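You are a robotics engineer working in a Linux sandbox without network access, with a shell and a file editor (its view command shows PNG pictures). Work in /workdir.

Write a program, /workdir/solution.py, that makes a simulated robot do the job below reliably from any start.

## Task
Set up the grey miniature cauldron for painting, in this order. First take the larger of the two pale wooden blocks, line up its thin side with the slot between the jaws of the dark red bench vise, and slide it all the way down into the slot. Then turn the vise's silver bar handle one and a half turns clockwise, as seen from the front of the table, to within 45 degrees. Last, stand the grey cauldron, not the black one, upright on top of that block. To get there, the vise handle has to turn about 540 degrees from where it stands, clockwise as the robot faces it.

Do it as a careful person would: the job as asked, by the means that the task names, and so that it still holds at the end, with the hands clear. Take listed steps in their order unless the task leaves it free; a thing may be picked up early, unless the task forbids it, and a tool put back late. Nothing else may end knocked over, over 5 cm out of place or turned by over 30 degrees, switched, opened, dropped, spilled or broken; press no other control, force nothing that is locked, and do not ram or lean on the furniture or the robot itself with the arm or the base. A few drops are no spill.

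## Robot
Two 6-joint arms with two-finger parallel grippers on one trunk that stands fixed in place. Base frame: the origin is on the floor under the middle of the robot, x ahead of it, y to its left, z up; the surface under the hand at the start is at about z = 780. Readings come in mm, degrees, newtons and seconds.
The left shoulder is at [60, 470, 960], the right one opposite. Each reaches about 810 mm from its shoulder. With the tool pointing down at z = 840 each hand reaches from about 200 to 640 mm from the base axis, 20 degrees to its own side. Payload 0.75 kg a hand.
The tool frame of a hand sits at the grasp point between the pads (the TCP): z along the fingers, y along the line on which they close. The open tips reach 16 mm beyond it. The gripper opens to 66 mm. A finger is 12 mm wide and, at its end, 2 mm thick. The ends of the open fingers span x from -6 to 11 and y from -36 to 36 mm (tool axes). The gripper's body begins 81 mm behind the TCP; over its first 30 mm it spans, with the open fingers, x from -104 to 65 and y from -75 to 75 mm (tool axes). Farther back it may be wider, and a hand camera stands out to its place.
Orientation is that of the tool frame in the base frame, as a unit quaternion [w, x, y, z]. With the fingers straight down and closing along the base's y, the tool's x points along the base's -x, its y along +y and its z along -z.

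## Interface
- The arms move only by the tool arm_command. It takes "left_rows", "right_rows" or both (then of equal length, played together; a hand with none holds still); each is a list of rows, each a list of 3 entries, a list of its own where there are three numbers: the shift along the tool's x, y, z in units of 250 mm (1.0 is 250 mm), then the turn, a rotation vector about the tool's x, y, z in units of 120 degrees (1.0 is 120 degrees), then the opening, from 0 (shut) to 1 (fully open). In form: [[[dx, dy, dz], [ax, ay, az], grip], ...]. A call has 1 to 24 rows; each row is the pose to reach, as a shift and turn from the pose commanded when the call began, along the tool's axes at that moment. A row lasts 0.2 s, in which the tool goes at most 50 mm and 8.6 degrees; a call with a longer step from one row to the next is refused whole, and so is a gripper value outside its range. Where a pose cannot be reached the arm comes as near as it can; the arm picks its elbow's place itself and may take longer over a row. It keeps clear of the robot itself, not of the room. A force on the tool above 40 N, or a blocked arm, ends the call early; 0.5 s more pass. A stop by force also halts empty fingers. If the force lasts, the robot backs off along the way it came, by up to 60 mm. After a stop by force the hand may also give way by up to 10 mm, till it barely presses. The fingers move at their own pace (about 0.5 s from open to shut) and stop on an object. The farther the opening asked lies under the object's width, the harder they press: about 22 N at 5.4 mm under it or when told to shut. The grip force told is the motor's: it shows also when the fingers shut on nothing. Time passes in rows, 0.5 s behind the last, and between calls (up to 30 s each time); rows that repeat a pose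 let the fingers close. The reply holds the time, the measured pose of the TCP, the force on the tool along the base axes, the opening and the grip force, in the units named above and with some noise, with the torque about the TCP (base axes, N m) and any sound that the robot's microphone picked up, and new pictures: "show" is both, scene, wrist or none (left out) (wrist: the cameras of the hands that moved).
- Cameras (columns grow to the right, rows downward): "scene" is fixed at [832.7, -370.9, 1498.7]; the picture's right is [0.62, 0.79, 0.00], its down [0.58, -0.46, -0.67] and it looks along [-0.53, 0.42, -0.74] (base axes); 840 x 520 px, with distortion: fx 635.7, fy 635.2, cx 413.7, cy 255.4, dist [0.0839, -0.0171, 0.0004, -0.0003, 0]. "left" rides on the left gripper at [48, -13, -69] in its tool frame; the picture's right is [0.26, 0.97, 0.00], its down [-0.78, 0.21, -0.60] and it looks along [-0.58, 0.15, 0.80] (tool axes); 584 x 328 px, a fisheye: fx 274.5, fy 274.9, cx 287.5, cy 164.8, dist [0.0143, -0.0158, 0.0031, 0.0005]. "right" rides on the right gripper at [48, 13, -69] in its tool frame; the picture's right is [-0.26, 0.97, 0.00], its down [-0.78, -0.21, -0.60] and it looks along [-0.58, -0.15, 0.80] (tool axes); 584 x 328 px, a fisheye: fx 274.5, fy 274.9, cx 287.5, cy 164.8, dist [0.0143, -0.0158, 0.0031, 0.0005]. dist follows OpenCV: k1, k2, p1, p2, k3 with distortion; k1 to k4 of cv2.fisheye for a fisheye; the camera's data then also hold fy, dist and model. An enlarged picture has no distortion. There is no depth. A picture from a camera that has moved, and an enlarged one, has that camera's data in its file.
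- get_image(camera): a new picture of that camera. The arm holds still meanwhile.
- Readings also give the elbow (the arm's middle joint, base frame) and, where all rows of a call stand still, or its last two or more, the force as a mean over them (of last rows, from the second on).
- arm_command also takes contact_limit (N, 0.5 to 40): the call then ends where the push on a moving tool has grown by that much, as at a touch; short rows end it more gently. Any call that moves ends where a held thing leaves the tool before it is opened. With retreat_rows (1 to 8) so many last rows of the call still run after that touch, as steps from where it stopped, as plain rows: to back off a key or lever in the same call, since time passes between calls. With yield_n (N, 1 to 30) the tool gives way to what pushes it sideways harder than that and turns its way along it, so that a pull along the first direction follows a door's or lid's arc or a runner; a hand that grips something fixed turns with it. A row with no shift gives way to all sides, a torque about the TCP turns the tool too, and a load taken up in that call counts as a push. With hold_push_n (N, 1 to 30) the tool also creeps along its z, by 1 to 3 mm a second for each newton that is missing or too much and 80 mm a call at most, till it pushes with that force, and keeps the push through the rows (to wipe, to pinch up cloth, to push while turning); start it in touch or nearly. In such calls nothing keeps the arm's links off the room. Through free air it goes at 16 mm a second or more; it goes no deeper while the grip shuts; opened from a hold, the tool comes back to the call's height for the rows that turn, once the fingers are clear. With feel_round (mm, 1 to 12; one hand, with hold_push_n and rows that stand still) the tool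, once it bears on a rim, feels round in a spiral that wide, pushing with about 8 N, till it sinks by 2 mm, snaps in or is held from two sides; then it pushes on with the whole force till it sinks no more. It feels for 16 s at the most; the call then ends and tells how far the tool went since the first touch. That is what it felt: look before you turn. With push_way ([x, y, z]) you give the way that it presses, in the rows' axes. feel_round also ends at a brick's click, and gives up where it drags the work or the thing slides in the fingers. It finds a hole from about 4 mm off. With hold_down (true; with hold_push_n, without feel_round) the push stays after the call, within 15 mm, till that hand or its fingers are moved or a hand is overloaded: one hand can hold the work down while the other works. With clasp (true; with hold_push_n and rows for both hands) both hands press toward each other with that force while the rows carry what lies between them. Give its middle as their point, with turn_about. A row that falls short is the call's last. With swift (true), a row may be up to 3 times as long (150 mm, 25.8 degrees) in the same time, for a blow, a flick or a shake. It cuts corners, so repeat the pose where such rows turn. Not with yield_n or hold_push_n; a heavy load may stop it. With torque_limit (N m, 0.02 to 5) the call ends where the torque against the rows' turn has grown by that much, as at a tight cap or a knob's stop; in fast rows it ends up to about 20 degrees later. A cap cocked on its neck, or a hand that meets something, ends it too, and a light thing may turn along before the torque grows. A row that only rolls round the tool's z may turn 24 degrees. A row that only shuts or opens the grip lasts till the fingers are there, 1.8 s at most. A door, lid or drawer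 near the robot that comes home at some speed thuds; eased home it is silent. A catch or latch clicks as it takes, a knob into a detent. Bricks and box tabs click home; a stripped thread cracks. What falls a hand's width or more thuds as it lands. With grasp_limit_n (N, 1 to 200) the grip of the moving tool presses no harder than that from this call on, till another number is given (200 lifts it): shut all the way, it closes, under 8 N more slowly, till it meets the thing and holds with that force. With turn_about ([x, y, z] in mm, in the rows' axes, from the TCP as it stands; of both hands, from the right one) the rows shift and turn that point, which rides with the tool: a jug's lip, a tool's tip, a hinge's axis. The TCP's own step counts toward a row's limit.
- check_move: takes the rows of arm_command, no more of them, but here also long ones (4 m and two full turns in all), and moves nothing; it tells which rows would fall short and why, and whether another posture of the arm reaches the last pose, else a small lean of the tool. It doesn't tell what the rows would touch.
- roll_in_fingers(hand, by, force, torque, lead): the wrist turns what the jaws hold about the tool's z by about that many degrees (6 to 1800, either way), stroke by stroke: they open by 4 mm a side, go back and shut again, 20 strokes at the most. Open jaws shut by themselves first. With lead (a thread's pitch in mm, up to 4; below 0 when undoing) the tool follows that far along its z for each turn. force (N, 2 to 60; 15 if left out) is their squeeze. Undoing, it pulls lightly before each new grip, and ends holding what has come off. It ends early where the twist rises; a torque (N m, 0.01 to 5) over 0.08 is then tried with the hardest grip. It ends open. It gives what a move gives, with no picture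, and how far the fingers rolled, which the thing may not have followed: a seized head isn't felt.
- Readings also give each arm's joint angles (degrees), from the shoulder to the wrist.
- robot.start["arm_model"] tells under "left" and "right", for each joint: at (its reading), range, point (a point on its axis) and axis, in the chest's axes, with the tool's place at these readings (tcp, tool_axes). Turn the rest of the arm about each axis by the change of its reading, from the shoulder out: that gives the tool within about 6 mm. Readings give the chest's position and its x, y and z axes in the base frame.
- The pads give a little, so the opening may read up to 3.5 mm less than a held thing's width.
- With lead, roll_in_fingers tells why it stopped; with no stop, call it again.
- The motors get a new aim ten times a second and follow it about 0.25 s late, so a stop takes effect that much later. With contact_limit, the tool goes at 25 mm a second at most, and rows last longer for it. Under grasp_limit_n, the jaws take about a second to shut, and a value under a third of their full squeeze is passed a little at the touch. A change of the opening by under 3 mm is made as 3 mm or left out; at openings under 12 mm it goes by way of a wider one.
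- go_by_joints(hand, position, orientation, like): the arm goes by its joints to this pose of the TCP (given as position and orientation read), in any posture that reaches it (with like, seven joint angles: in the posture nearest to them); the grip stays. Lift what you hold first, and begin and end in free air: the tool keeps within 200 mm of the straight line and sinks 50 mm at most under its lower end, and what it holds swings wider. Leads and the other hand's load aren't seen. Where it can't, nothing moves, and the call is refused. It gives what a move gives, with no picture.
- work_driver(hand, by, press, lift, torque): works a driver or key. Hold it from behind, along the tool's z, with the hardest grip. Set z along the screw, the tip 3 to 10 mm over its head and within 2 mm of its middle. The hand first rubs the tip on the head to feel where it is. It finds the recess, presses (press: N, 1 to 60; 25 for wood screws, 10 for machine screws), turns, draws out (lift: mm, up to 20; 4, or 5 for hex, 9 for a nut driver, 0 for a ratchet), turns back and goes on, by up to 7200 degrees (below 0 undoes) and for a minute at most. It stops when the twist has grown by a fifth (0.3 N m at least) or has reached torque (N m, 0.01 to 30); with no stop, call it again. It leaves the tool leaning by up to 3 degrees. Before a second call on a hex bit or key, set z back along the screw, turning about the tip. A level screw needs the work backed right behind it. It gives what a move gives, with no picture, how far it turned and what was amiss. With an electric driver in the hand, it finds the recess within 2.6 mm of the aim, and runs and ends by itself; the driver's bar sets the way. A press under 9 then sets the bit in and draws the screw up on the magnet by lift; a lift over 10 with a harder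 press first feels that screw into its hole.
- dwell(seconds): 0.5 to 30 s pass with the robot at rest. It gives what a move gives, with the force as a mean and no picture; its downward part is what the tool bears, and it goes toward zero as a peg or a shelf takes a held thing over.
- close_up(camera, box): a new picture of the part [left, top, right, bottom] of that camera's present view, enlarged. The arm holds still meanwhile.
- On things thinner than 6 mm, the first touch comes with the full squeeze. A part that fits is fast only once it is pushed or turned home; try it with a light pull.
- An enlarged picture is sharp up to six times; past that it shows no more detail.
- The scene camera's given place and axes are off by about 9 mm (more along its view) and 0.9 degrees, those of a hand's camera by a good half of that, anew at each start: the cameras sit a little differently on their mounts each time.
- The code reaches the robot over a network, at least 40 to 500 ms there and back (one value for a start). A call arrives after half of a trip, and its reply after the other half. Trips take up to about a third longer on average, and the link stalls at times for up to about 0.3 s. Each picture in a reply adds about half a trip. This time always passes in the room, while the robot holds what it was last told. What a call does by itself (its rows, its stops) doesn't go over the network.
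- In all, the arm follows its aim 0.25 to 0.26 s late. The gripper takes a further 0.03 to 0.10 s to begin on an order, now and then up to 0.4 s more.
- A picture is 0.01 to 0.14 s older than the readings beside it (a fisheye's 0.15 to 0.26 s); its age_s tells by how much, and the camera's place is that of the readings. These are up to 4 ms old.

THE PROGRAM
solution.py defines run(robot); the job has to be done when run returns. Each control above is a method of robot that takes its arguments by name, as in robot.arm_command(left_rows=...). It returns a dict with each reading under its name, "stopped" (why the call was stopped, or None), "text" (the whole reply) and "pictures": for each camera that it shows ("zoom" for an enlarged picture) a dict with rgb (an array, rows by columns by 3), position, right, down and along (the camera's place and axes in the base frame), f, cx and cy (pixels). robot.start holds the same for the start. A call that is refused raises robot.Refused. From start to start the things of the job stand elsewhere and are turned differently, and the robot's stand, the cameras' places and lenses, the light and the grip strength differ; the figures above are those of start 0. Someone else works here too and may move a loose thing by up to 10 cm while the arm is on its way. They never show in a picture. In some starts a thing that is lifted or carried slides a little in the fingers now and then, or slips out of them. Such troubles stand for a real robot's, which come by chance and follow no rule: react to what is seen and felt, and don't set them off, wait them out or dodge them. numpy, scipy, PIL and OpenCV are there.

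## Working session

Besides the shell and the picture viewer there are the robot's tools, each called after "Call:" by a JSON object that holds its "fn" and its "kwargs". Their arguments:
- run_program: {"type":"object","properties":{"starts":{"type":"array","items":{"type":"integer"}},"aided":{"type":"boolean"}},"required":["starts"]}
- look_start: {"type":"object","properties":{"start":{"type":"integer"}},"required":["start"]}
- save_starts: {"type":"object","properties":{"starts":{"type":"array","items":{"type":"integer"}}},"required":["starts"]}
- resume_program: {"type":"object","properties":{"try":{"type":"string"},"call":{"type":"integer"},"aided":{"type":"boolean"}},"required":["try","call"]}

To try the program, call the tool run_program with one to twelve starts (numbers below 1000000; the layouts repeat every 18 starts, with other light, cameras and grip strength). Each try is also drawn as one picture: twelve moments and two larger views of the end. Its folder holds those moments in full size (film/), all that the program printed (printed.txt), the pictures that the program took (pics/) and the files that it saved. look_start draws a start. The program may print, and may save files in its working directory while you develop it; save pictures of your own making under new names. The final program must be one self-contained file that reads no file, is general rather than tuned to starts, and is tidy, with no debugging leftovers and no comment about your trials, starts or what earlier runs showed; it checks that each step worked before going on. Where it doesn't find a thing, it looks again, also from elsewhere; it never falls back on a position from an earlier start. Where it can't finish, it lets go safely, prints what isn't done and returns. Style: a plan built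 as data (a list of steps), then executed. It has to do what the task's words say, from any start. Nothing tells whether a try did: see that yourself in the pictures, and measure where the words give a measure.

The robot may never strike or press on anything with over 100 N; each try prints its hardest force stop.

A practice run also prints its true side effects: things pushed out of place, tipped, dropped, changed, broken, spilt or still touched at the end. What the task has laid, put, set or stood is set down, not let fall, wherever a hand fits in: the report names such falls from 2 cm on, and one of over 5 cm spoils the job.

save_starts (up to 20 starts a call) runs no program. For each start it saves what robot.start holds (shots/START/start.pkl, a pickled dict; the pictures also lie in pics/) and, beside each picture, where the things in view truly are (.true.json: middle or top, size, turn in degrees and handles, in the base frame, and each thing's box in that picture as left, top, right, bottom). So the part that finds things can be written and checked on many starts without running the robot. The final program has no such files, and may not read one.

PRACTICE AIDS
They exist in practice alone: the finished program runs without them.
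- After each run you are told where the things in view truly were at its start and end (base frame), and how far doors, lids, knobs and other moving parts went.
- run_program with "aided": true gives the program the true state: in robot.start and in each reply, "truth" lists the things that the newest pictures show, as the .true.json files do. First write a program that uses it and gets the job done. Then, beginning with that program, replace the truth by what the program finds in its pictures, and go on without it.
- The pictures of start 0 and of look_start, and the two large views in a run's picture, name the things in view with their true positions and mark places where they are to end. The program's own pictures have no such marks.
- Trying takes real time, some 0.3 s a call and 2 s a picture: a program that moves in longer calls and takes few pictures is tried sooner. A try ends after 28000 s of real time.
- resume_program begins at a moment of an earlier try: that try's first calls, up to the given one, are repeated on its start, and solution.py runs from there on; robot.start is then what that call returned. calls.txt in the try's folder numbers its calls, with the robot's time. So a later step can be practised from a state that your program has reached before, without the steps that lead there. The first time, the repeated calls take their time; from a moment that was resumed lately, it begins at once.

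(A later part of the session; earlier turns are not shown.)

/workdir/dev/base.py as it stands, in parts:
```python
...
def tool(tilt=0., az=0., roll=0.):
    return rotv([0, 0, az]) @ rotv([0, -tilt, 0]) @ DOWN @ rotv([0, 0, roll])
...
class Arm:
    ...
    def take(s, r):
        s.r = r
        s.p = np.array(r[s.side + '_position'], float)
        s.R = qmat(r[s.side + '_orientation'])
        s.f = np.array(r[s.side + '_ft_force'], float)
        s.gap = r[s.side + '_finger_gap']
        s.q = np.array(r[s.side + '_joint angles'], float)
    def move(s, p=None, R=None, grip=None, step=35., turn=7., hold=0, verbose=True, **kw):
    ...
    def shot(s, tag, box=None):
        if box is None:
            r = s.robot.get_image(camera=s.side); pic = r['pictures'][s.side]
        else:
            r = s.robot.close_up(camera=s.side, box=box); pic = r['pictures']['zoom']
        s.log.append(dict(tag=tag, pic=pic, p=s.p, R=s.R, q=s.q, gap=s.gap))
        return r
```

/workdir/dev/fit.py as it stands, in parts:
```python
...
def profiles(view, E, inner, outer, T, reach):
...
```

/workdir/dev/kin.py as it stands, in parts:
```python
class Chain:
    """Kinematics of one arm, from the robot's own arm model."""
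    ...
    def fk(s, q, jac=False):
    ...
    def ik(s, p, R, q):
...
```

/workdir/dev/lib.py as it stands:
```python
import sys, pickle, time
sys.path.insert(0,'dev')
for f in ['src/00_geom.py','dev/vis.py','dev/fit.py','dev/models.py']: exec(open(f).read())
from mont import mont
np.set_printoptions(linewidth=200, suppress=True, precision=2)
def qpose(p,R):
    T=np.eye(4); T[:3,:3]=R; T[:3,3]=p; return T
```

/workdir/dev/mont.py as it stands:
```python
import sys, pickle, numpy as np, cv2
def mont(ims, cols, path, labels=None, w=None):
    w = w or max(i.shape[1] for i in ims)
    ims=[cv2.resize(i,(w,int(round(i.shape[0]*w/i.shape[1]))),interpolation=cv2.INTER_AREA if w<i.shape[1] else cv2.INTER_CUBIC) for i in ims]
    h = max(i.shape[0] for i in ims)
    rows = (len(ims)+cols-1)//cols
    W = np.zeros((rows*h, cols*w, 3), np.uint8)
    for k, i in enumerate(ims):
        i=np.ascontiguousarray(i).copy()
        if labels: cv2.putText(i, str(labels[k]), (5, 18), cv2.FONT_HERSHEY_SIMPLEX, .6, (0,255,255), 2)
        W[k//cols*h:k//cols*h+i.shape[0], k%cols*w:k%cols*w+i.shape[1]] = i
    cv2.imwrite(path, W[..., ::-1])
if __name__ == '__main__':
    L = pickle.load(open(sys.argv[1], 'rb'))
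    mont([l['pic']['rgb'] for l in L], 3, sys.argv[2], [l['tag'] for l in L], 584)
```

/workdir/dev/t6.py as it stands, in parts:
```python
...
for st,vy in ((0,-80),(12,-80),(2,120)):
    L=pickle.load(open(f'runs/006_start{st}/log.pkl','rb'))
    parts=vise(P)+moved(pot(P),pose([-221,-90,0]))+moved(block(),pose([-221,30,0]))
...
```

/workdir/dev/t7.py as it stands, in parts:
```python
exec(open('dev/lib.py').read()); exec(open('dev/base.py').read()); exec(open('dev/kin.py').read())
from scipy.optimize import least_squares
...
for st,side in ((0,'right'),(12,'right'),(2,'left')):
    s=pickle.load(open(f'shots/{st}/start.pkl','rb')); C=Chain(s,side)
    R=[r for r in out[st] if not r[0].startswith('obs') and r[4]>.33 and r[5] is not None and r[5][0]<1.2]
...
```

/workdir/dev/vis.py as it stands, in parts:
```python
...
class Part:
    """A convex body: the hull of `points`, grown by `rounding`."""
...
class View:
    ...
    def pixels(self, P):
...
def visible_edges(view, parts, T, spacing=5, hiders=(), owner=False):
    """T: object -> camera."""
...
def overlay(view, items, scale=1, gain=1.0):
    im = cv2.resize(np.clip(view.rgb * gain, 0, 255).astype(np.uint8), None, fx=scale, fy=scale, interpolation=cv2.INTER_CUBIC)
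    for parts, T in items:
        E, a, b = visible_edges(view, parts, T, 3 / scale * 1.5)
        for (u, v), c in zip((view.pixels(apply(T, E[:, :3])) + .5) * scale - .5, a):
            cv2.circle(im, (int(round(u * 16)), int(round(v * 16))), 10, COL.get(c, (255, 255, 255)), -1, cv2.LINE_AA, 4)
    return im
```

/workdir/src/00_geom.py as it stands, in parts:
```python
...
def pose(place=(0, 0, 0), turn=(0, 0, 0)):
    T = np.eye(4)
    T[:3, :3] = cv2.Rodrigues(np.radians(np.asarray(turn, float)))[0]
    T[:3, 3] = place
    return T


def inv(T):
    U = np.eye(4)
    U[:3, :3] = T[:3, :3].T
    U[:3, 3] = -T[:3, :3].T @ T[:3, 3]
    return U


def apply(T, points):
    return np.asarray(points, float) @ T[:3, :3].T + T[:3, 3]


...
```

View /workdir/pics/a.png

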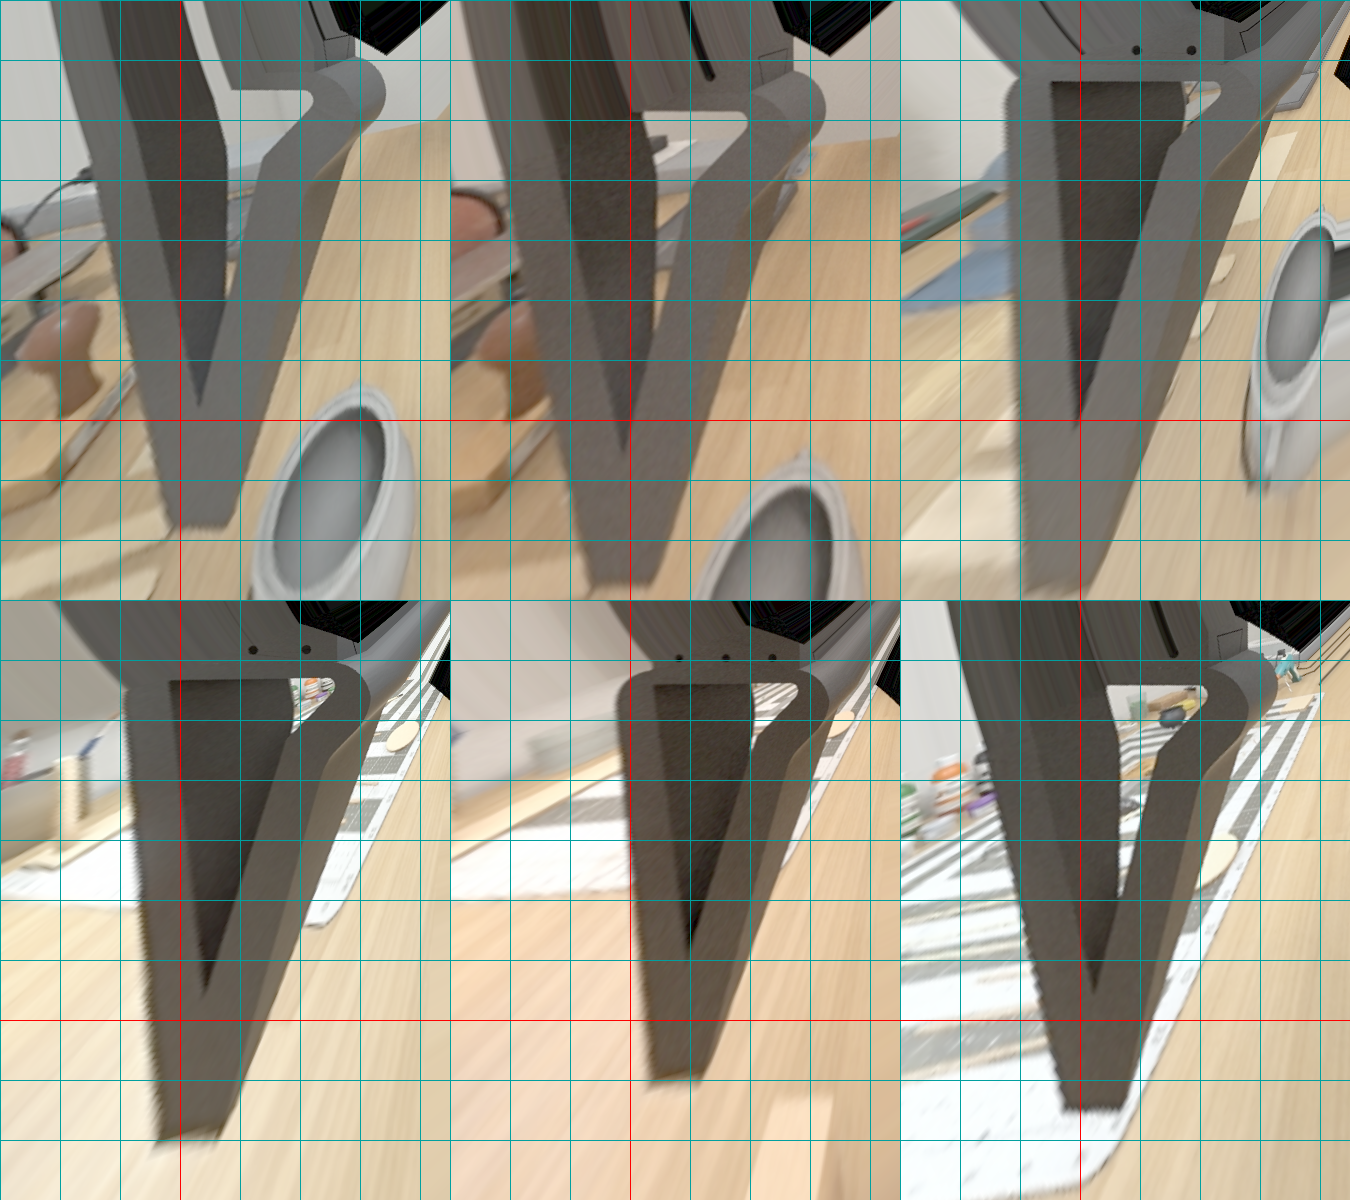

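```bash
cd /workdir; cat > dev/t8.py <<'E'
exec(open('dev/lib.py').read())
def qmat(q): return Rotation.from_quat([q[1], q[2], q[3], q[0]]).as_matrix()
FP=dict(zt=16,a0=-5,a1=5,t0=2,y0=0,b0=-20,b1=18,d0=3.5,d1=3.5,c0=-18,c1=16,t1=20,t2=20)
def finger(P,gap):
    g=type('P',(),P); out=[]
    for s in (-1,1):
        pts=np.array([(g.a0,g.y0,g.zt),(g.a1,g.y0,g.zt),(g.a0,g.t0,g.zt),(g.a1,g.t0,g.zt),(g.b0,g.d0,-38),(g.b1,g.d1,-38),(g.c0,g.t2,-38),(g.c1,g.t1,-38)],float)
        kn=np.array(list(itertools.product((-27,32),(3,32),(-60,-48)))+list(itertools.product((-21,19),(2,24),(-30,))),float)
        for p,o in ((pts,True),(kn,False)):
            p=p.copy(); p[:,1]=s*(p[:,1]+gap/2); out.append(Part(p,'black',outline=o))
    return out
if __name__=='__main__':
    D=[]
    for st in range(18):
        s=pickle.load(open(f'shots/{st}/start.pkl','rb'))
        for h in ('left','right'):
            v=View(s['pictures'][h]); D.append(((st,h),v,inv(v.pose)@qpose(s[h+'_position'],qmat(s[h+'_orientation'])),s[h+'_finger_gap']))
    for st,h in ((0,'right'),(12,'right'),(2,'left')):
        for l in pickle.load(open(f'runs/006_start{st}/log.pkl','rb')):
            if l['tag'].startswith('grip'):
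                v=View(l['pic']); D.append(((st,h,'r'),v,inv(v.pose)@qpose(l['p'],l['R']),l['gap']))
    ids=list(dict.fromkeys(d[0] for d in D)); M={i:np.zeros(6) for i in ids}
    CAM=lambda i: pose([48,13 if i[1]=='right' else -13,-69])
    def rel(d,m): return d[2]@CAM(d[0])@pose(m[:3],m[3:])@inv(CAM(d[0]))
    keys=list(FP); nk=len(keys); P=dict(FP); n=nk+6*len(ids)
    for it,reach in enumerate([8,8,6,5,4,3,2,1.5,1,1,1,1]):
        H=np.zeros((n,n)); b=np.zeros(n); qs=[]
        for d in D:
            v=d[1]; m=M[d[0]]; T=rel(d,m); parts=finger(P,d[3]); i=nk+6*ids.index(d[0])
            E,inner,outer,own=visible_edges(v,parts,T,4,owner=True)
            if len(E)<10: continue
            r=max(3,reach*v.f/90)
            uv,nn,where,score=profiles(v,E,inner,outer,T,r)
            gain=score/(1+(where/(r/2.5))**2)**2; k=gain.argmax(1); rows=np.arange(len(E)); w=gain[rows,k]/(r/3)**2; e=where[rows,k]; qs.append(gain.max(1).mean())
            J=np.zeros((len(E),n))
            J[:,i:i+6]=np.column_stack([((v.pixels(apply(rel(d,m+x),E[:,:3]))-uv)*nn).sum(1)/.01 for x in np.eye(6)*.01])
            ppm=((v.pixels(apply(T,E[:,:3]+.01*E[:,6:9]))-uv)*nn).sum(1)/.01
            for o in np.unique(own):
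                mk=own==o; pts=parts[o].points
                best=np.full(mk.sum(),1e9); W=np.zeros((mk.sum(),8))
                for a,c in itertools.combinations(range(8),2):
                    t=np.clip((E[mk,:3]-pts[a])@(pts[c]-pts[a])/((pts[c]-pts[a])**2).sum(),0,1)
                    dist=np.linalg.norm(pts[a]+t[:,None]*(pts[c]-pts[a])-E[mk,:3],axis=1); u=dist<best
                    best[u]=dist[u]; W[u]=0; W[u,a]=1-t[u]; W[u,c]=t[u]
                for j,kk in enumerate(keys):
                    dp=(finger(dict(P,**{kk:P[kk]+.01}),d[3])[o].points-pts)/.01
                    J[mk,j]=((W@dp)*E[mk,6:9]).sum(1)*ppm[mk]
            H+=J.T@(J*w[:,None]); b+=J.T@(w*e)
        for j,k in enumerate(keys):
            s=3 if it>1 else .3; H[j,j]+=1/s**2; b[j]+=(FP[k]-P[k])/s**2
        for a,i in enumerate(ids):
            s=np.array([3,3,3,.35,.35,.35]); sl=slice(nk+6*a,nk+6*a+6); H[sl,sl]+=np.diag(s**-2.); b[sl]-=M[i]/s**2
        x=np.linalg.solve(H,b)
        for j,k in enumerate(keys): P[k]+=x[j]
        for a,i in enumerate(ids): M[i]+=x[nk+6*a:nk+6*a+6]
        print(it,np.mean(qs),min(qs))
    sd=np.sqrt(np.diag(np.linalg.inv(H)))
    print({k:(round(float(P[k]),1),round(float(sd[j]),1)) for j,k in enumerate(keys)})
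    for i in ids[:6]+ids[24:26]+ids[-3:]: print(i,M[i])
    A=np.array(list(M.values())); print(A.mean(0),A.std(0))
    pickle.dump(P,open('dev/FP.pkl','wb'))
    mont([overlay(d[1],[(finger(P,d[3]),rel(d,M[d[0]]))],1,1.6) for d in [D[i] for i in (0,5,9,37,39,43)]],3,'pics/a.png')
E
time python3 dev/t8.py
```

```text
0 0.33483443037330035 0.04582133265388504
1 0.6140324532117423 0.05736915336438918
2 0.6978233741515283 0.0535514233218702
3 0.7422755442405015 0.10156507172281301
4 0.7534969601058334 0.10267306652418282
5 0.746391465062666 0.09795868192422821
6 0.7249586913574972 0.09159862870599726
7 0.7069189461383598 0.12942962696420438
8 0.6665744634093813 0.14798935256317405
9 0.6711353520718918 0.1521248858066327
10 0.671494328889933 0.15200235456656425
11 0.6714374637750834 0.15066506438641647
{'zt': (15.3, 0.5), 'a0': (-1.8, 0.5), 'a1': (8.2, 0.5), 't0': (1.2, 0.1), 'y0': (-0.1, 0.0), 'b0': (-20.4, 0.5), 'b1': (18.0, 3.0), 'd0': (5.0, 0.1), 'd1': (3.4, 0.9), 'c0': (-18.0, 3.0), 'c1': (19.6, 0.5), 't1': (22.6, 0.3), 't2': (20.0, 3.0)}
(0, 'left') [ 4.27  1.66 -2.19 -0.59 -0.29  0.7 ]
(0, 'right') [-1.43 -0.25  3.23 -0.13  0.2   0.25]
(1, 'left') [-0.1  -3.68 -1.21  0.18  0.14 -0.15]
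(1, 'right') [ 1.82  4.78 -3.19 -0.03 -0.48 -0.07]
(2, 'left') [-1.83  2.33  4.1  -0.22 -0.04  0.58]
(2, 'right') [-0.51 -1.9   6.89  0.03  0.18 -0.23]
(12, 'left') [-1.69 -2.7  -2.19  0.34  0.06  0.14]
(12, 'right') [-1.74  2.47  6.41  0.2  -0.04 -0.2 ]
(0, 'right', 'r') [-1.13 -0.02  3.36  0.06 -0.    0.21]
(12, 'right', 'r') [-1.13  2.55  6.    0.06 -0.15 -0.46]
(2, 'left', 'r') [-2.24  2.52  4.03 -0.1  -0.21  0.76]
[ 0.25  1.    0.03 -0.    0.   -0.02] [2.81 2.95 3.74 0.23 0.22 0.36]
real	0m20.620s
user	0m39.901s
sys	0m0.351s
```

View /workdir/pics/a.png

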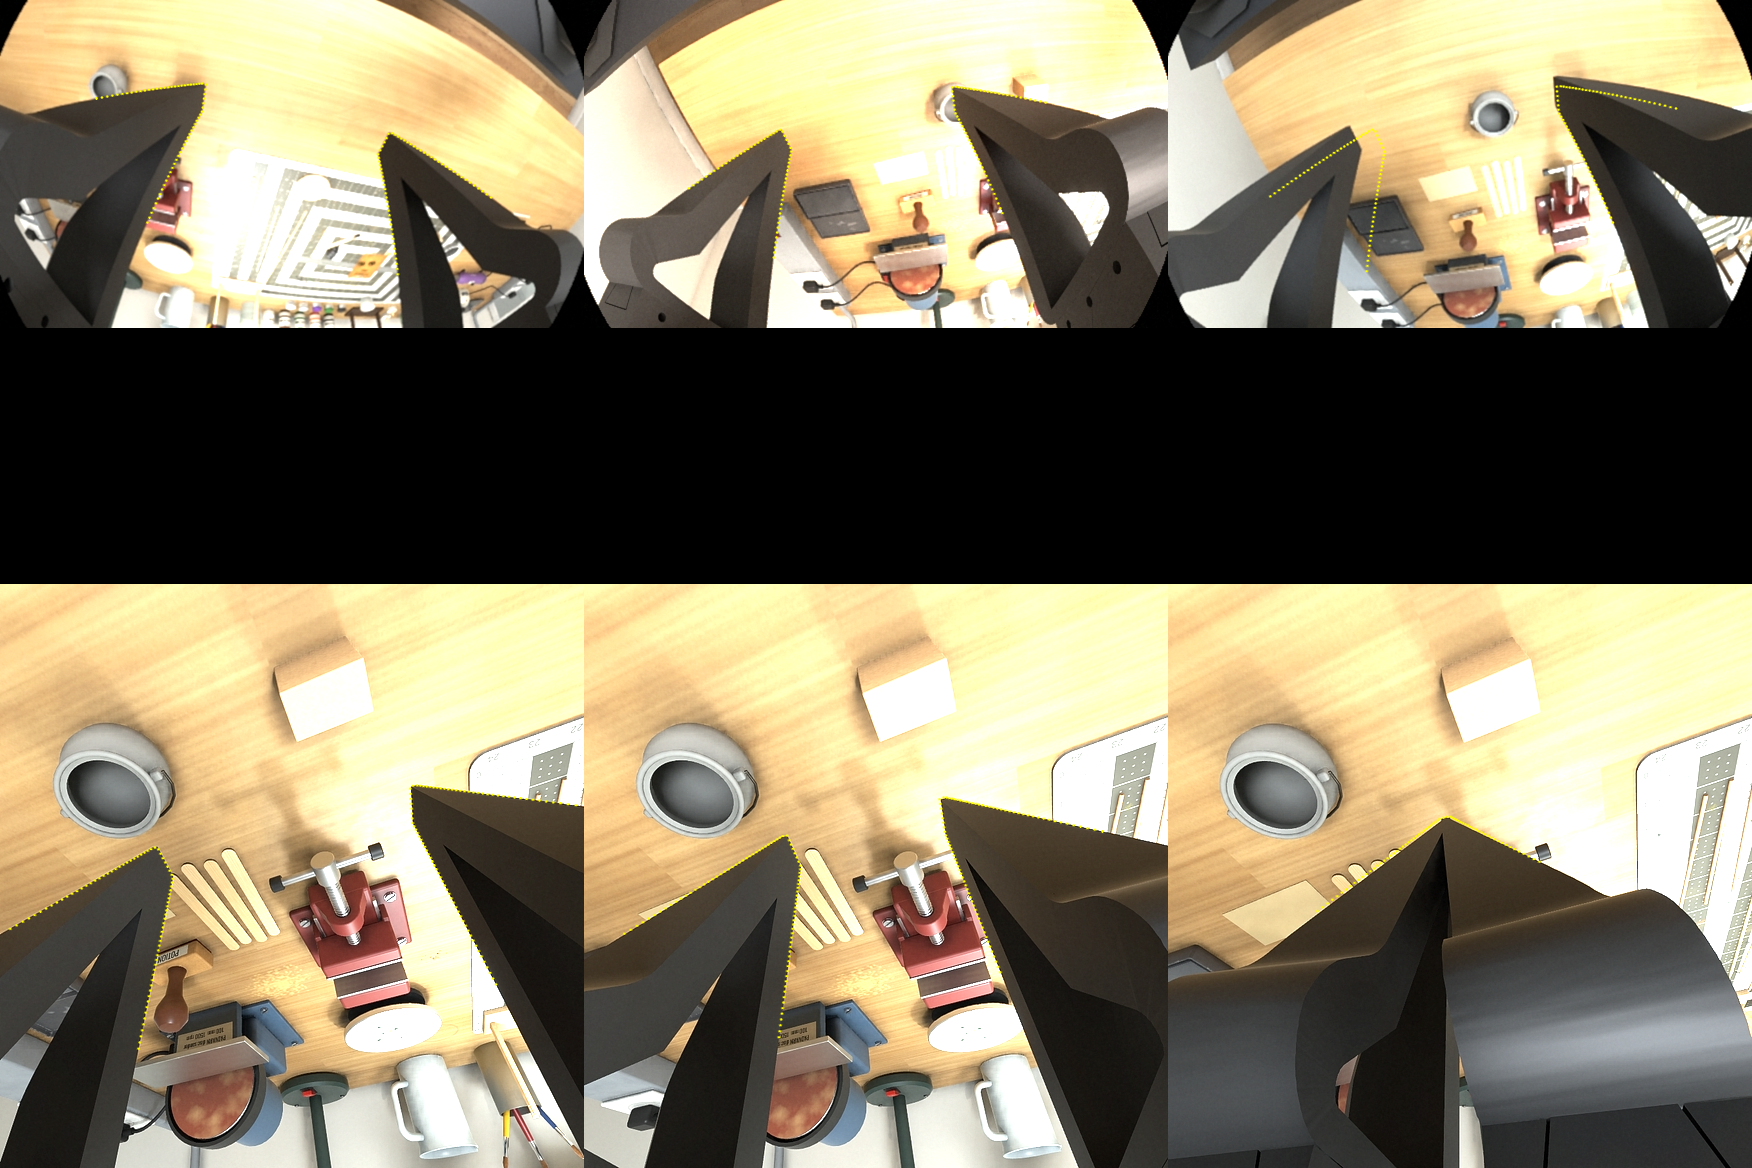

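```bash
cd /workdir; cat > dev/e5.py <<'E'
def run(robot):
    T = {t['name']: t for t in robot.start['truth']}
    vy = T['vise handle']['pivot'][1]
    side = 'right' if vy < 0 else 'left'
    sg = 1 if side == 'right' else -1
    other = 'left' if side == 'right' else 'right'
    A = Arm(robot, side); B = Arm(robot, other)
    C = Chain(robot.start, side); CB = Chain(robot.start, other)
    def goto(A, C, p, R):
        q = C.ik(np.array(p, float), R, [45, 40, 70, -30, 50, 60])
        r = robot.go_by_joints(hand=A.side, position=list(p), orientation=list(np.roll(Rot.from_matrix(R).as_quat(), 1)), like=list(np.insert(q, 2, 0)))
        A.take(r); A.cp, A.cR = np.array(p, float), R
        return q
    goto(B, CB, [330, sg * 330, 1020], tool(10, -sg * 20))
    goto(A, C, [500, vy, 950], tool(45, sg * 10))
    q0 = goto(A, C, [620, vy, 925], tool(48, sg * 20))
    data = []
    for j, step, n in ((0, .12, 6), (1, .3, 8), (2, .25, 6), (3, .25, 5), (4, .25, 5), (5, .3, 4)):
        for k in list(range(-1, -n - 1, -1)) + list(range(-n + 1, n + 1)) + list(range(n - 1, -1, -1)):
            q = q0.copy(); q[j] += k * step - (1.2 if j == 1 else 0)
            a, Rr = C.fk(q)
            A.move(a, Rr, step=10, hold=1, verbose=False)
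            data.append((j, q, C.ik(A.p, A.R, A.q[C.use]), A.q[C.use], A.f))
    for k in range(4):
        A.take(robot.dwell(seconds=2)); data.append((9, q, C.ik(A.p, A.R, A.q[C.use]), A.q[C.use], A.f))
    pickle.dump(data, open('fr.pkl', 'wb'))
    r = robot.get_image(camera=side); print({k: (v.tolist() if hasattr(v, 'tolist') else v) for k, v in r['pictures'][side].items() if k != 'rgb'})
    print(A.r['text'])
E
cat dev/base.py dev/kin.py dev/e5.py > solution.py
```

```text
(no output)
```

Call:
{"fn": "run_program", "kwargs": {"starts": [0,2], "aided": true}}

```text
start 0: the program ran to its end; ended at 155 s after 144 calls; force stops 0; side effects: none; picture: runs/007_start0/film.png
truly, at the start (base frame, mm): wooden block middle [410.0, -50.0, 800.0], turned -90.0 degrees; vise jaws top [631.0, -80.0, 810.0], turned -90.0 degrees; vise handle middle [531.0, -80.0, 824.0], turned to 0.0 degrees (shut -1440.0, open 3720.0); miniature cauldron middle [410.0, -170.0, 804.0], turned -90.0 degrees; grey cauldron bail middle [428.0, -170.0, 813.0], turned to -115.0 degrees (shut -115.0, open 115.0); blank card tag middle [525.0, -265.0, 780.0], turned -87.0 degrees; rubber stamp middle [600.0, -250.0, 818.0], turned -85.0 degrees; craft stick middle [559.0, -198.0, 781.0], turned 2.0 degrees; craft stick middle [555.0, -182.0, 781.0], turned 1.0 degrees; craft stick middle [559.0, -166.0, 781.0], turned -1.0 degrees; craft stick middle [555.0, -150.0, 781.0], turned -2.0 degrees; ink pad middle [595.0, -410.0, 788.0], turned -90.0 degrees; vise jaw middle [605.0, -80.0, 824.0], slid to 0.0 (shut 31.0, open -12.0); wooden disc middle [538.0, 180.0, 785.0], turned -90.0 degrees; sanding disc middle [736.0, -280.0, 860.0], turned to 0.0 degrees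 (shut 0.0, open 360.0); short dowel middle [600.0, 112.0, 784.0], turned 2.0 degrees
truly, at the end (base frame, mm): wooden block middle [410.0, -50.0, 800.0], turned -90.0 degrees; vise jaws top [631.0, -80.0, 810.0], turned -90.0 degrees; vise handle middle [531.0, -80.0, 824.0], turned to 0.0 degrees (shut -1440.0, open 3720.0); miniature cauldron middle [410.0, -170.0, 804.0], turned -90.0 degrees; vise jaw middle [605.0, -80.0, 824.0], slid to 0.0 (shut 31.0, open -12.0); craft stick middle [555.0, -150.0, 781.0], turned -2.0 degrees; craft stick middle [559.0, -166.0, 781.0], turned -1.0 degrees; craft stick middle [555.0, -182.0, 781.0], turned 1.0 degrees; craft stick middle [559.0, -198.0, 781.0], turned 2.0 degrees; short dowel middle [612.0, 72.0, 784.0], turned -4.0 degrees; rubber stamp middle [600.0, -250.0, 818.0], turned -85.0 degrees; short dowel middle [606.0, 92.0, 784.0], turned -1.0 degrees; grey cauldron bail middle [428.0, -170.0, 813.0], turned to -115.0 degrees (shut -115.0, open 115.0); short dowel middle [600.0, 112.0, 784.0], turned 2.0 degrees; turntable plate middle [820.0, -80.0, 811.0], turned to -0.0 degrees (shut 0.0, open 360.0); sanding disc middle [736.0, -280.0, 860.0], turned to 0.0 degrees (shut 0.0, open 360.0)
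truly, parts that move: vise handle turns from -1440 (shut) to 3720 (open) degrees: 0 at the start, 0 to 0 on the way, 0 at the end; grey cauldron bail turns from -115 (shut) to 115 (open) degrees: -115 at the start, -115 to -115 on the way, -115 at the end; vise jaw slides from 31 (shut) to -12 (open) mm: 0 at the start, 0 to 0 on the way, 0 at the end; sanding disc turns from 0 (shut) to 360 (open) degrees: 0 at the start, 0 to 0 on the way, 0 at the end; turntable plate turns from 0 (shut) to 360 (open) degrees: -0 at the start, -0 to -0 on the way, -0 at the end
{'position': [534.5, -98.0, 919.2], 'right': [-0.1621, 0.9712, 0.1747], 'down': [0.1634, -0.1482, 0.9753], 'along': [0.9732, 0.1866, -0.1346], 'f': 274.5, 'cx': 287.5, 'cy': 164.8, 'fy': 274.9, 'dist': [0.0143, -0.0158, 0.0031, 0.0005], 'model': 'fisheye', 'age_s': 0.179}
clock: 154.8
left_position: [328.9, 330.9, 1015.4]
left_orientation: [0.077, 0.171, 0.982, -0.013]
left_ft_force: [-0.3, -0.1, -0.6]
left_mean force: [0.31, -0.25, -0.23]
left_wrist_torque: [0.01, 0.0, 0.01]
left_finger_gap: 65.9
left_finger_force: 0.0
left_joint angles: [28.3, -15.6, 0.0, 115.6, -1.5, 71.2, 8.9]
left_elbow: [40.0, 480.9, 1265.0]
right_position: [617.3, -82.1, 906.5]
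right_orientation: [0.388, -0.161, 0.905, 0.063]
right_ft_force: [1.1, 1.2, 0.0]
right_mean force: [1.19, 0.47, 0.39]
right_wrist_torque: [0.04, 0.08, -0.06]
right_finger_gap: 65.9
right_finger_force: 0.0
right_joint angles: [38.9, 44.8, 0.0, 61.9, -27.5, 31.8, 36.9]
right_elbow: [257.0, -309.9, 1130.9]
chest position: [0.3, -0.1, 960.1]
chest axes: [[1.0, 0.0, 0.0], [0.0, 1.0, 0.0], [0.0, 0.0, 1.0]]

start 2: the program ran to its end; ended at 153 s after 144 calls; force stops 0; side effects: none; picture: runs/007_start2/film.png
truly, at the start (base frame, mm): wooden block middle [410.0, 150.0, 800.0], turned -90.0 degrees; vise jaws top [631.0, 120.0, 810.0], turned -90.0 degrees; vise handle middle [531.0, 120.0, 824.0], turned to 0.0 degrees (shut -1440.0, open 3720.0); miniature cauldron middle [410.0, 30.0, 804.0], turned -90.0 degrees; grey cauldron bail middle [428.0, 30.0, 813.0], turned to -115.0 degrees (shut -115.0, open 115.0); wooden disc middle [538.0, 380.0, 785.0], turned -90.0 degrees; vise jaw middle [605.0, 120.0, 824.0], slid to 0.0 (shut 31.0, open -12.0); short dowel middle [600.0, 312.0, 784.0], turned 2.0 degrees; short dowel middle [606.0, 292.0, 784.0], turned -1.0 degrees; short dowel middle [612.0, 272.0, 784.0], turned -4.0 degrees; craft stick middle [555.0, 50.0, 781.0], turned -2.0 degrees; craft stick middle [559.0, 34.0, 781.0], turned -1.0 degrees; blank card tag middle [525.0, -65.0, 780.0], turned -87.0 degrees; craft stick middle [555.0, 18.0, 781.0], turned 1.0 degrees; craft stick middle [559.0, 2.0, 781.0], turned 2.0 degrees; rubber stamp middle [600.0, -50.0, 818.0], turned -85.0 degrees
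truly, at the end (base frame, mm): wooden block middle [410.0, 150.0, 800.0], turned -90.0 degrees; vise jaws top [631.0, 120.0, 810.0], turned -90.0 degrees; vise handle middle [531.0, 120.0, 824.0], turned to 0.0 degrees (shut -1440.0, open 3720.0); miniature cauldron middle [410.0, 30.0, 804.0], turned -90.0 degrees; vise jaw middle [605.0, 120.0, 824.0], slid to 0.0 (shut 31.0, open -12.0); craft stick middle [555.0, 50.0, 781.0], turned -2.0 degrees; craft stick middle [559.0, 34.0, 781.0], turned -1.0 degrees; craft stick middle [555.0, 18.0, 781.0], turned 1.0 degrees; craft stick middle [559.0, 2.0, 781.0], turned 2.0 degrees; short dowel middle [612.0, 272.0, 784.0], turned -4.0 degrees; rubber stamp middle [600.0, -50.0, 818.0], turned -85.0 degrees; short dowel middle [606.0, 292.0, 784.0], turned -1.0 degrees; turntable plate middle [820.0, 120.0, 811.0], turned to -0.0 degrees (shut 0.0, open 360.0); short dowel middle [600.0, 312.0, 784.0], turned 2.0 degrees; grey cauldron bail middle [428.0, 30.0, 813.0], turned to -115.0 degrees (shut -115.0, open 115.0); painting turntable middle [820.0, 120.0, 793.0], turned -90.0 degrees
truly, parts that move: vise handle turns from -1440 (shut) to 3720 (open) degrees: 0 at the start, 0 to 0 on the way, 0 at the end; grey cauldron bail turns from -115 (shut) to 115 (open) degrees: -115 at the start, -115 to -115 on the way, -115 at the end; vise jaw slides from 31 (shut) to -12 (open) mm: 0 at the start, 0 to 0 on the way, 0 at the end; right outlet switch turns from -12 (shut) to 12 (open) degrees: 12 at the start, 12 to 12 on the way, 12 at the end; turntable plate turns from 0 (shut) to 360 (open) degrees: -0 at the start, -0 to -0 on the way, -0 at the end; sanding disc turns from 0 (shut) to 360 (open) degrees: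 0 at the start, 0 to 0 on the way, 0 at the end
{'position': [535.3, 138.9, 921.1], 'right': [0.1602, 0.9703, -0.1813], 'down': [0.1691, 0.1539, 0.9735], 'along': [0.9725, -0.1865, -0.1394], 'f': 274.5, 'cx': 287.5, 'cy': 164.8, 'fy': 274.9, 'dist': [0.0143, -0.0158, 0.0031, 0.0005], 'model': 'fisheye', 'age_s': 0.178}
clock: 152.6
left_position: [618.0, 123.2, 905.9]
left_orientation: [0.386, 0.159, 0.906, -0.065]
left_ft_force: [0.5, -1.7, 0.1]
left_mean force: [0.66, -0.72, -0.25]
left_wrist_torque: [0.01, 0.05, 0.07]
left_finger_gap: 66.1
left_finger_force: 0.1
left_joint angles: [35.3, 39.7, 0.0, 71.4, -26.1, 26.2, 34.4]
left_elbow: [254.2, 333.1, 1153.0]
right_position: [329.1, -330.2, 1015.5]
right_orientation: [0.079, -0.173, 0.982, 0.014]
right_ft_force: [0.5, 0.0, -0.3]
right_mean force: [0.38, 0.08, -0.09]
right_wrist_torque: [-0.01, 0.02, -0.01]
right_finger_gap: 66.1
right_finger_force: 0.0
right_joint angles: [28.3, -15.7, 0.0, 115.7, -1.4, 70.9, 8.7]
right_elbow: [38.9, -480.9, 1264.9]
chest position: [-0.0, -0.1, 959.9]
chest axes: [[1.0, 0.0, 0.0], [0.0, 1.0, 0.0], [0.0, 0.0, 1.0]]
```

```bash
cd /workdir; cat > dev/plot.py <<'E'
import numpy as np, cv2
def plot(series, size=(420,320), title='', xr=None, yr=None):
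    im=np.full((size[1],size[0],3),255,np.uint8)
    A=np.vstack([np.column_stack(s) for s in series]); lo,hi=A.min(0),A.max(0)
    if xr: lo[0],hi[0]=xr
    if yr: lo[1],hi[1]=yr
    hi=np.maximum(hi,lo+1e-6)
    f=lambda p:(int(40+(p[0]-lo[0])/(hi[0]-lo[0])*(size[0]-50)),int(size[1]-25-(p[1]-lo[1])/(hi[1]-lo[1])*(size[1]-45)))
    cols=[(200,0,0),(0,140,0),(0,0,220),(200,120,0),(150,0,150),(0,150,150)]
    for s,c in zip(series,cols*5):
        P=[f(p) for p in np.column_stack(s)]
        for a,b in zip(P,P[1:]): cv2.line(im,a,b,c,1,cv2.LINE_AA)
        for a in P: cv2.circle(im,a,2,c,-1)
    for t,p in (('%.2f'%lo[0],(35,size[1]-8)),('%.2f'%hi[0],(size[0]-50,size[1]-8)),('%.2f'%lo[1],(0,size[1]-25)),('%.2f'%hi[1],(0,25)),(title,(60,14))): cv2.putText(im,t,p,0,.42,(0,0,0),1,cv2.LINE_AA)
    return im
E
python3 - <<'E'
exec(open('dev/lib.py').read()); from plot import plot
ims=[]
D=[pickle.load(open(f'runs/007_start{s}/fr.pkl','rb')) for s in (0,2)]
for j in range(6):
    S=[]
    for d in D:
        r=[x for x in d if x[0]==j]; c=np.array([x[1][j] for x in r]); a=np.array([x[2][j] for x in r]); S.append((c-c[-1],a-c[-1]))
    ims.append(plot(S,title=f'joint {j}: reached vs commanded'))
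mont(ims,3,'pics/a.png')
for x in D[0][-6:]: print(x[2]-x[1],x[3]-x[2])
for x in D[0][20:80]: print(x[0],x[2]-x[1],x[4])
E
```

```text
[-0.    1.2   0.51  0.09  0.18  0.44] [ 0.01 -0.11  0.13 -0.14 -0.07  0.03]
[-0.    1.16  0.57 -0.19  0.13  0.29] [ 0.   -0.07  0.07 -0.06 -0.02  0.08]
[-0.    1.16  0.6  -0.13  0.09  0.14] [ 0.01 -0.06  0.04 -0.12  0.02  0.23]
[ 0.01  1.16  0.62 -0.16  0.08  0.18] [-0.01 -0.07  0.02 -0.1   0.03  0.19]
[ 0.03  1.16  0.62 -0.18  0.09  0.2 ] [-0.02 -0.06  0.02 -0.08  0.02  0.16]
[ 0.04  1.16  0.64 -0.21  0.08  0.24] [-0.04 -0.07  0.1  -0.05  0.03  0.12]
0 [ 0.25  0.86  0.32 -0.32  0.19  0.23] [-4.4 -2.7  1.7]
0 [ 0.18  0.88  0.37 -0.16  0.05 -0.02] [-5.2 -3.2  1.4]
0 [ 0.07  0.91  0.3   0.13 -0.02 -0.43] [6.3 8.4 2.3]
0 [ 0.15  0.91  0.35  0.03 -0.1  -0.01] [-7.  -5.6  1.3]
1 [ 0.07  2.4   0.36  0.07  0.07 -0.28] [ 2.6  2.6 -3.9]
1 [ 0.05  2.67  0.38  0.49  0.07 -0.44] [ 6.5  6.3 -5.5]
1 [ 0.02  2.76  0.36  0.35 -0.08 -0.39] [20.1 17.2 -2.4]
1 [ 0.    2.95  0.42  0.63  0.   -0.74] [ 3.8  2.8 -7.1]
1 [ 0.03  2.86  0.35  0.61  0.24 -0.85] [ 8.8  6.7 -5.8]
1 [ 0.04  2.87  0.31  0.57  0.29 -0.77] [ 8.   6.9 -5.9]
1 [ 0.01  2.92  0.38  0.55  0.18 -0.81] [ 7.   5.7 -5.8]
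1 [ 0.    2.74  0.33  0.46 -0.04 -0.45] [ 8.7  9.3 -4.7]
1 [ 0.04  2.42  0.34  0.34  0.01 -0.22] [14.2 12.4 -1.2]
1 [-0.03  2.11  0.32  0.06 -0.12 -0.22] [10.   8.9 -1. ]
1 [-0.02  1.83  0.23  0.07 -0.   -0.12] [ 1.2  1.6 -1. ]
1 [-0.02  1.46  0.42 -0.22 -0.22  0.13] [9.8 7.4 2. ]
1 [ 0.01  1.22  0.27 -0.21  0.09  0.2 ] [1.2 0.5 1.1]
1 [ 0.    0.89  0.3   0.45  0.46 -0.29] [-11.6 -10.3  -0.4]
1 [ 0.02  0.53  0.61 -0.44 -0.16  0.72] [6.2 4.5 4.9]
1 [0.03 0.55 0.51 0.01 0.22 0.28] [-17.  -13.7  -0.5]
1 [0.02 0.31 0.42 0.09 0.19 0.34] [-1.  -0.7  4.4]
1 [ 0.04  0.07  0.62 -0.16 -0.09  0.26] [2.6 3.7 5.4]
1 [-0.02  0.12  0.54  0.26  0.02 -0.16] [-0.3  2.   4.9]
1 [-0.    0.05  0.58  0.02  0.01  0.2 ] [-2.9 -2.8  3. ]
1 [ 0.02  0.23  0.55 -0.14 -0.13  0.45] [ 0.3 -0.2  5.2]
1 [ 0.06  0.18  0.71 -0.29 -0.18  0.44] [-6.5 -4.4  1.7]
1 [ 0.03  0.27  0.71 -0.55 -0.14  0.53] [-2.9 -3.4  3.1]
1 [-0.    0.2   0.63 -0.14 -0.04  0.24] [-1.4 -1.3  2.5]
1 [0.02 0.55 0.57 0.04 0.39 0.05] [-11.8 -10.4  -0.4]
1 [ 0.01  0.82  0.68 -0.22  0.27  0.38] [-0.7 -1.4  0.4]
1 [ 0.06  1.12  0.69 -0.19  0.05  0.21] [2.1 2.1 1.7]
1 [ 0.01  1.37  0.78  0.05 -0.11 -0.08] [ 2.4  1.4 -1.1]
1 [ 0.01  1.65  0.85  0.08 -0.2   0.04] [12.  10.  -0.9]
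1 [ 0.03  1.97  0.76  0.11  0.01 -0.01] [-3.7 -3.4 -4.8]
1 [-0.    2.26  0.66 -0.04  0.25 -0.02] [10.5  8.6 -3.5]
1 [-0.02  2.54  0.61  0.21  0.42 -0.25] [-2.7 -3.  -8.3]
2 [ 0.    1.32  0.85 -0.07  0.06  0.16] [-4.6 -4.3 -1.6]
2 [ 0.03  1.4   0.6   0.14  0.47 -0.  ] [-10.9  -9.   -3.8]
2 [0.02 1.34 0.78 0.15 0.45 0.09] [-3.3 -2.8 -0.3]
2 [ 0.01  1.39  0.68  0.34  0.52 -0.13] [-10.5  -8.7  -3.5]
2 [-0.01  1.37  0.72  0.36  0.5  -0.46] [-9.9 -7.4 -3.4]
2 [-0.01  1.37  0.65  0.68  0.52 -0.74] [-10.6  -8.9  -2.6]
2 [ 0.02  1.39  0.4   0.32  0.34 -0.18] [-0.1 -0.8  0.8]
2 [-0.02  1.33  0.59  0.23 -0.1   0.01] [12.  10.6  1. ]
2 [ 0.03  1.28  0.51 -0.27 -0.02  0.52] [ 1.9  0.8 -0.4]
2 [ 0.01  1.35  0.18 -0.13  0.12  0.51] [10.3  8.2  1.9]
2 [-0.    1.27  0.54 -0.05 -0.22  0.12] [ 4.9  3.9 -1.1]
2 [ 0.05  1.26  0.76 -0.82 -0.07  0.98] [-0.3 -0.5 -1.6]
2 [ 0.06  1.23  0.69 -0.74 -0.06  0.73] [ 6.6  5.5 -0.1]
2 [ 0.02  1.26  0.45  0.38 -0.03 -0.16] [ 0.  -0.7 -2. ]
2 [ 0.04  1.27  0.32  0.19  0.13 -0.02] [10.   8.6  1.2]
2 [ 0.03  1.27  0.47 -0.04  0.11  0.21] [10.9  9.6  1.1]
2 [ 0.08  1.17  0.59 -0.5  -0.01  0.76] [4.  2.8 0.1]
2 [ 0.06  1.18  0.81 -0.46 -0.14  0.45] [ 0.5  0.4 -1.5]
2 [ 0.07  1.19  1.   -0.18 -0.    0.13] [-4.7 -3.1 -2.4]
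2 [ 0.03  1.23  1.    0.23  0.04 -0.11] [-0.9 -0.4 -0.4]
2 [ 0.03  1.26  1.13  0.29  0.11 -0.19] [-8.1 -6.1 -3.4]
2 [ 0.03  1.22  1.09  0.34  0.15 -0.28] [-9.5 -7.3 -3.1]
2 [ 0.06  1.24  0.95  0.23  0.13 -0.01] [-10.9  -8.7  -3.5]
2 [ 0.02  1.15  1.24 -0.16  0.04  0.2 ] [-4.4 -3.2 -1.4]
```

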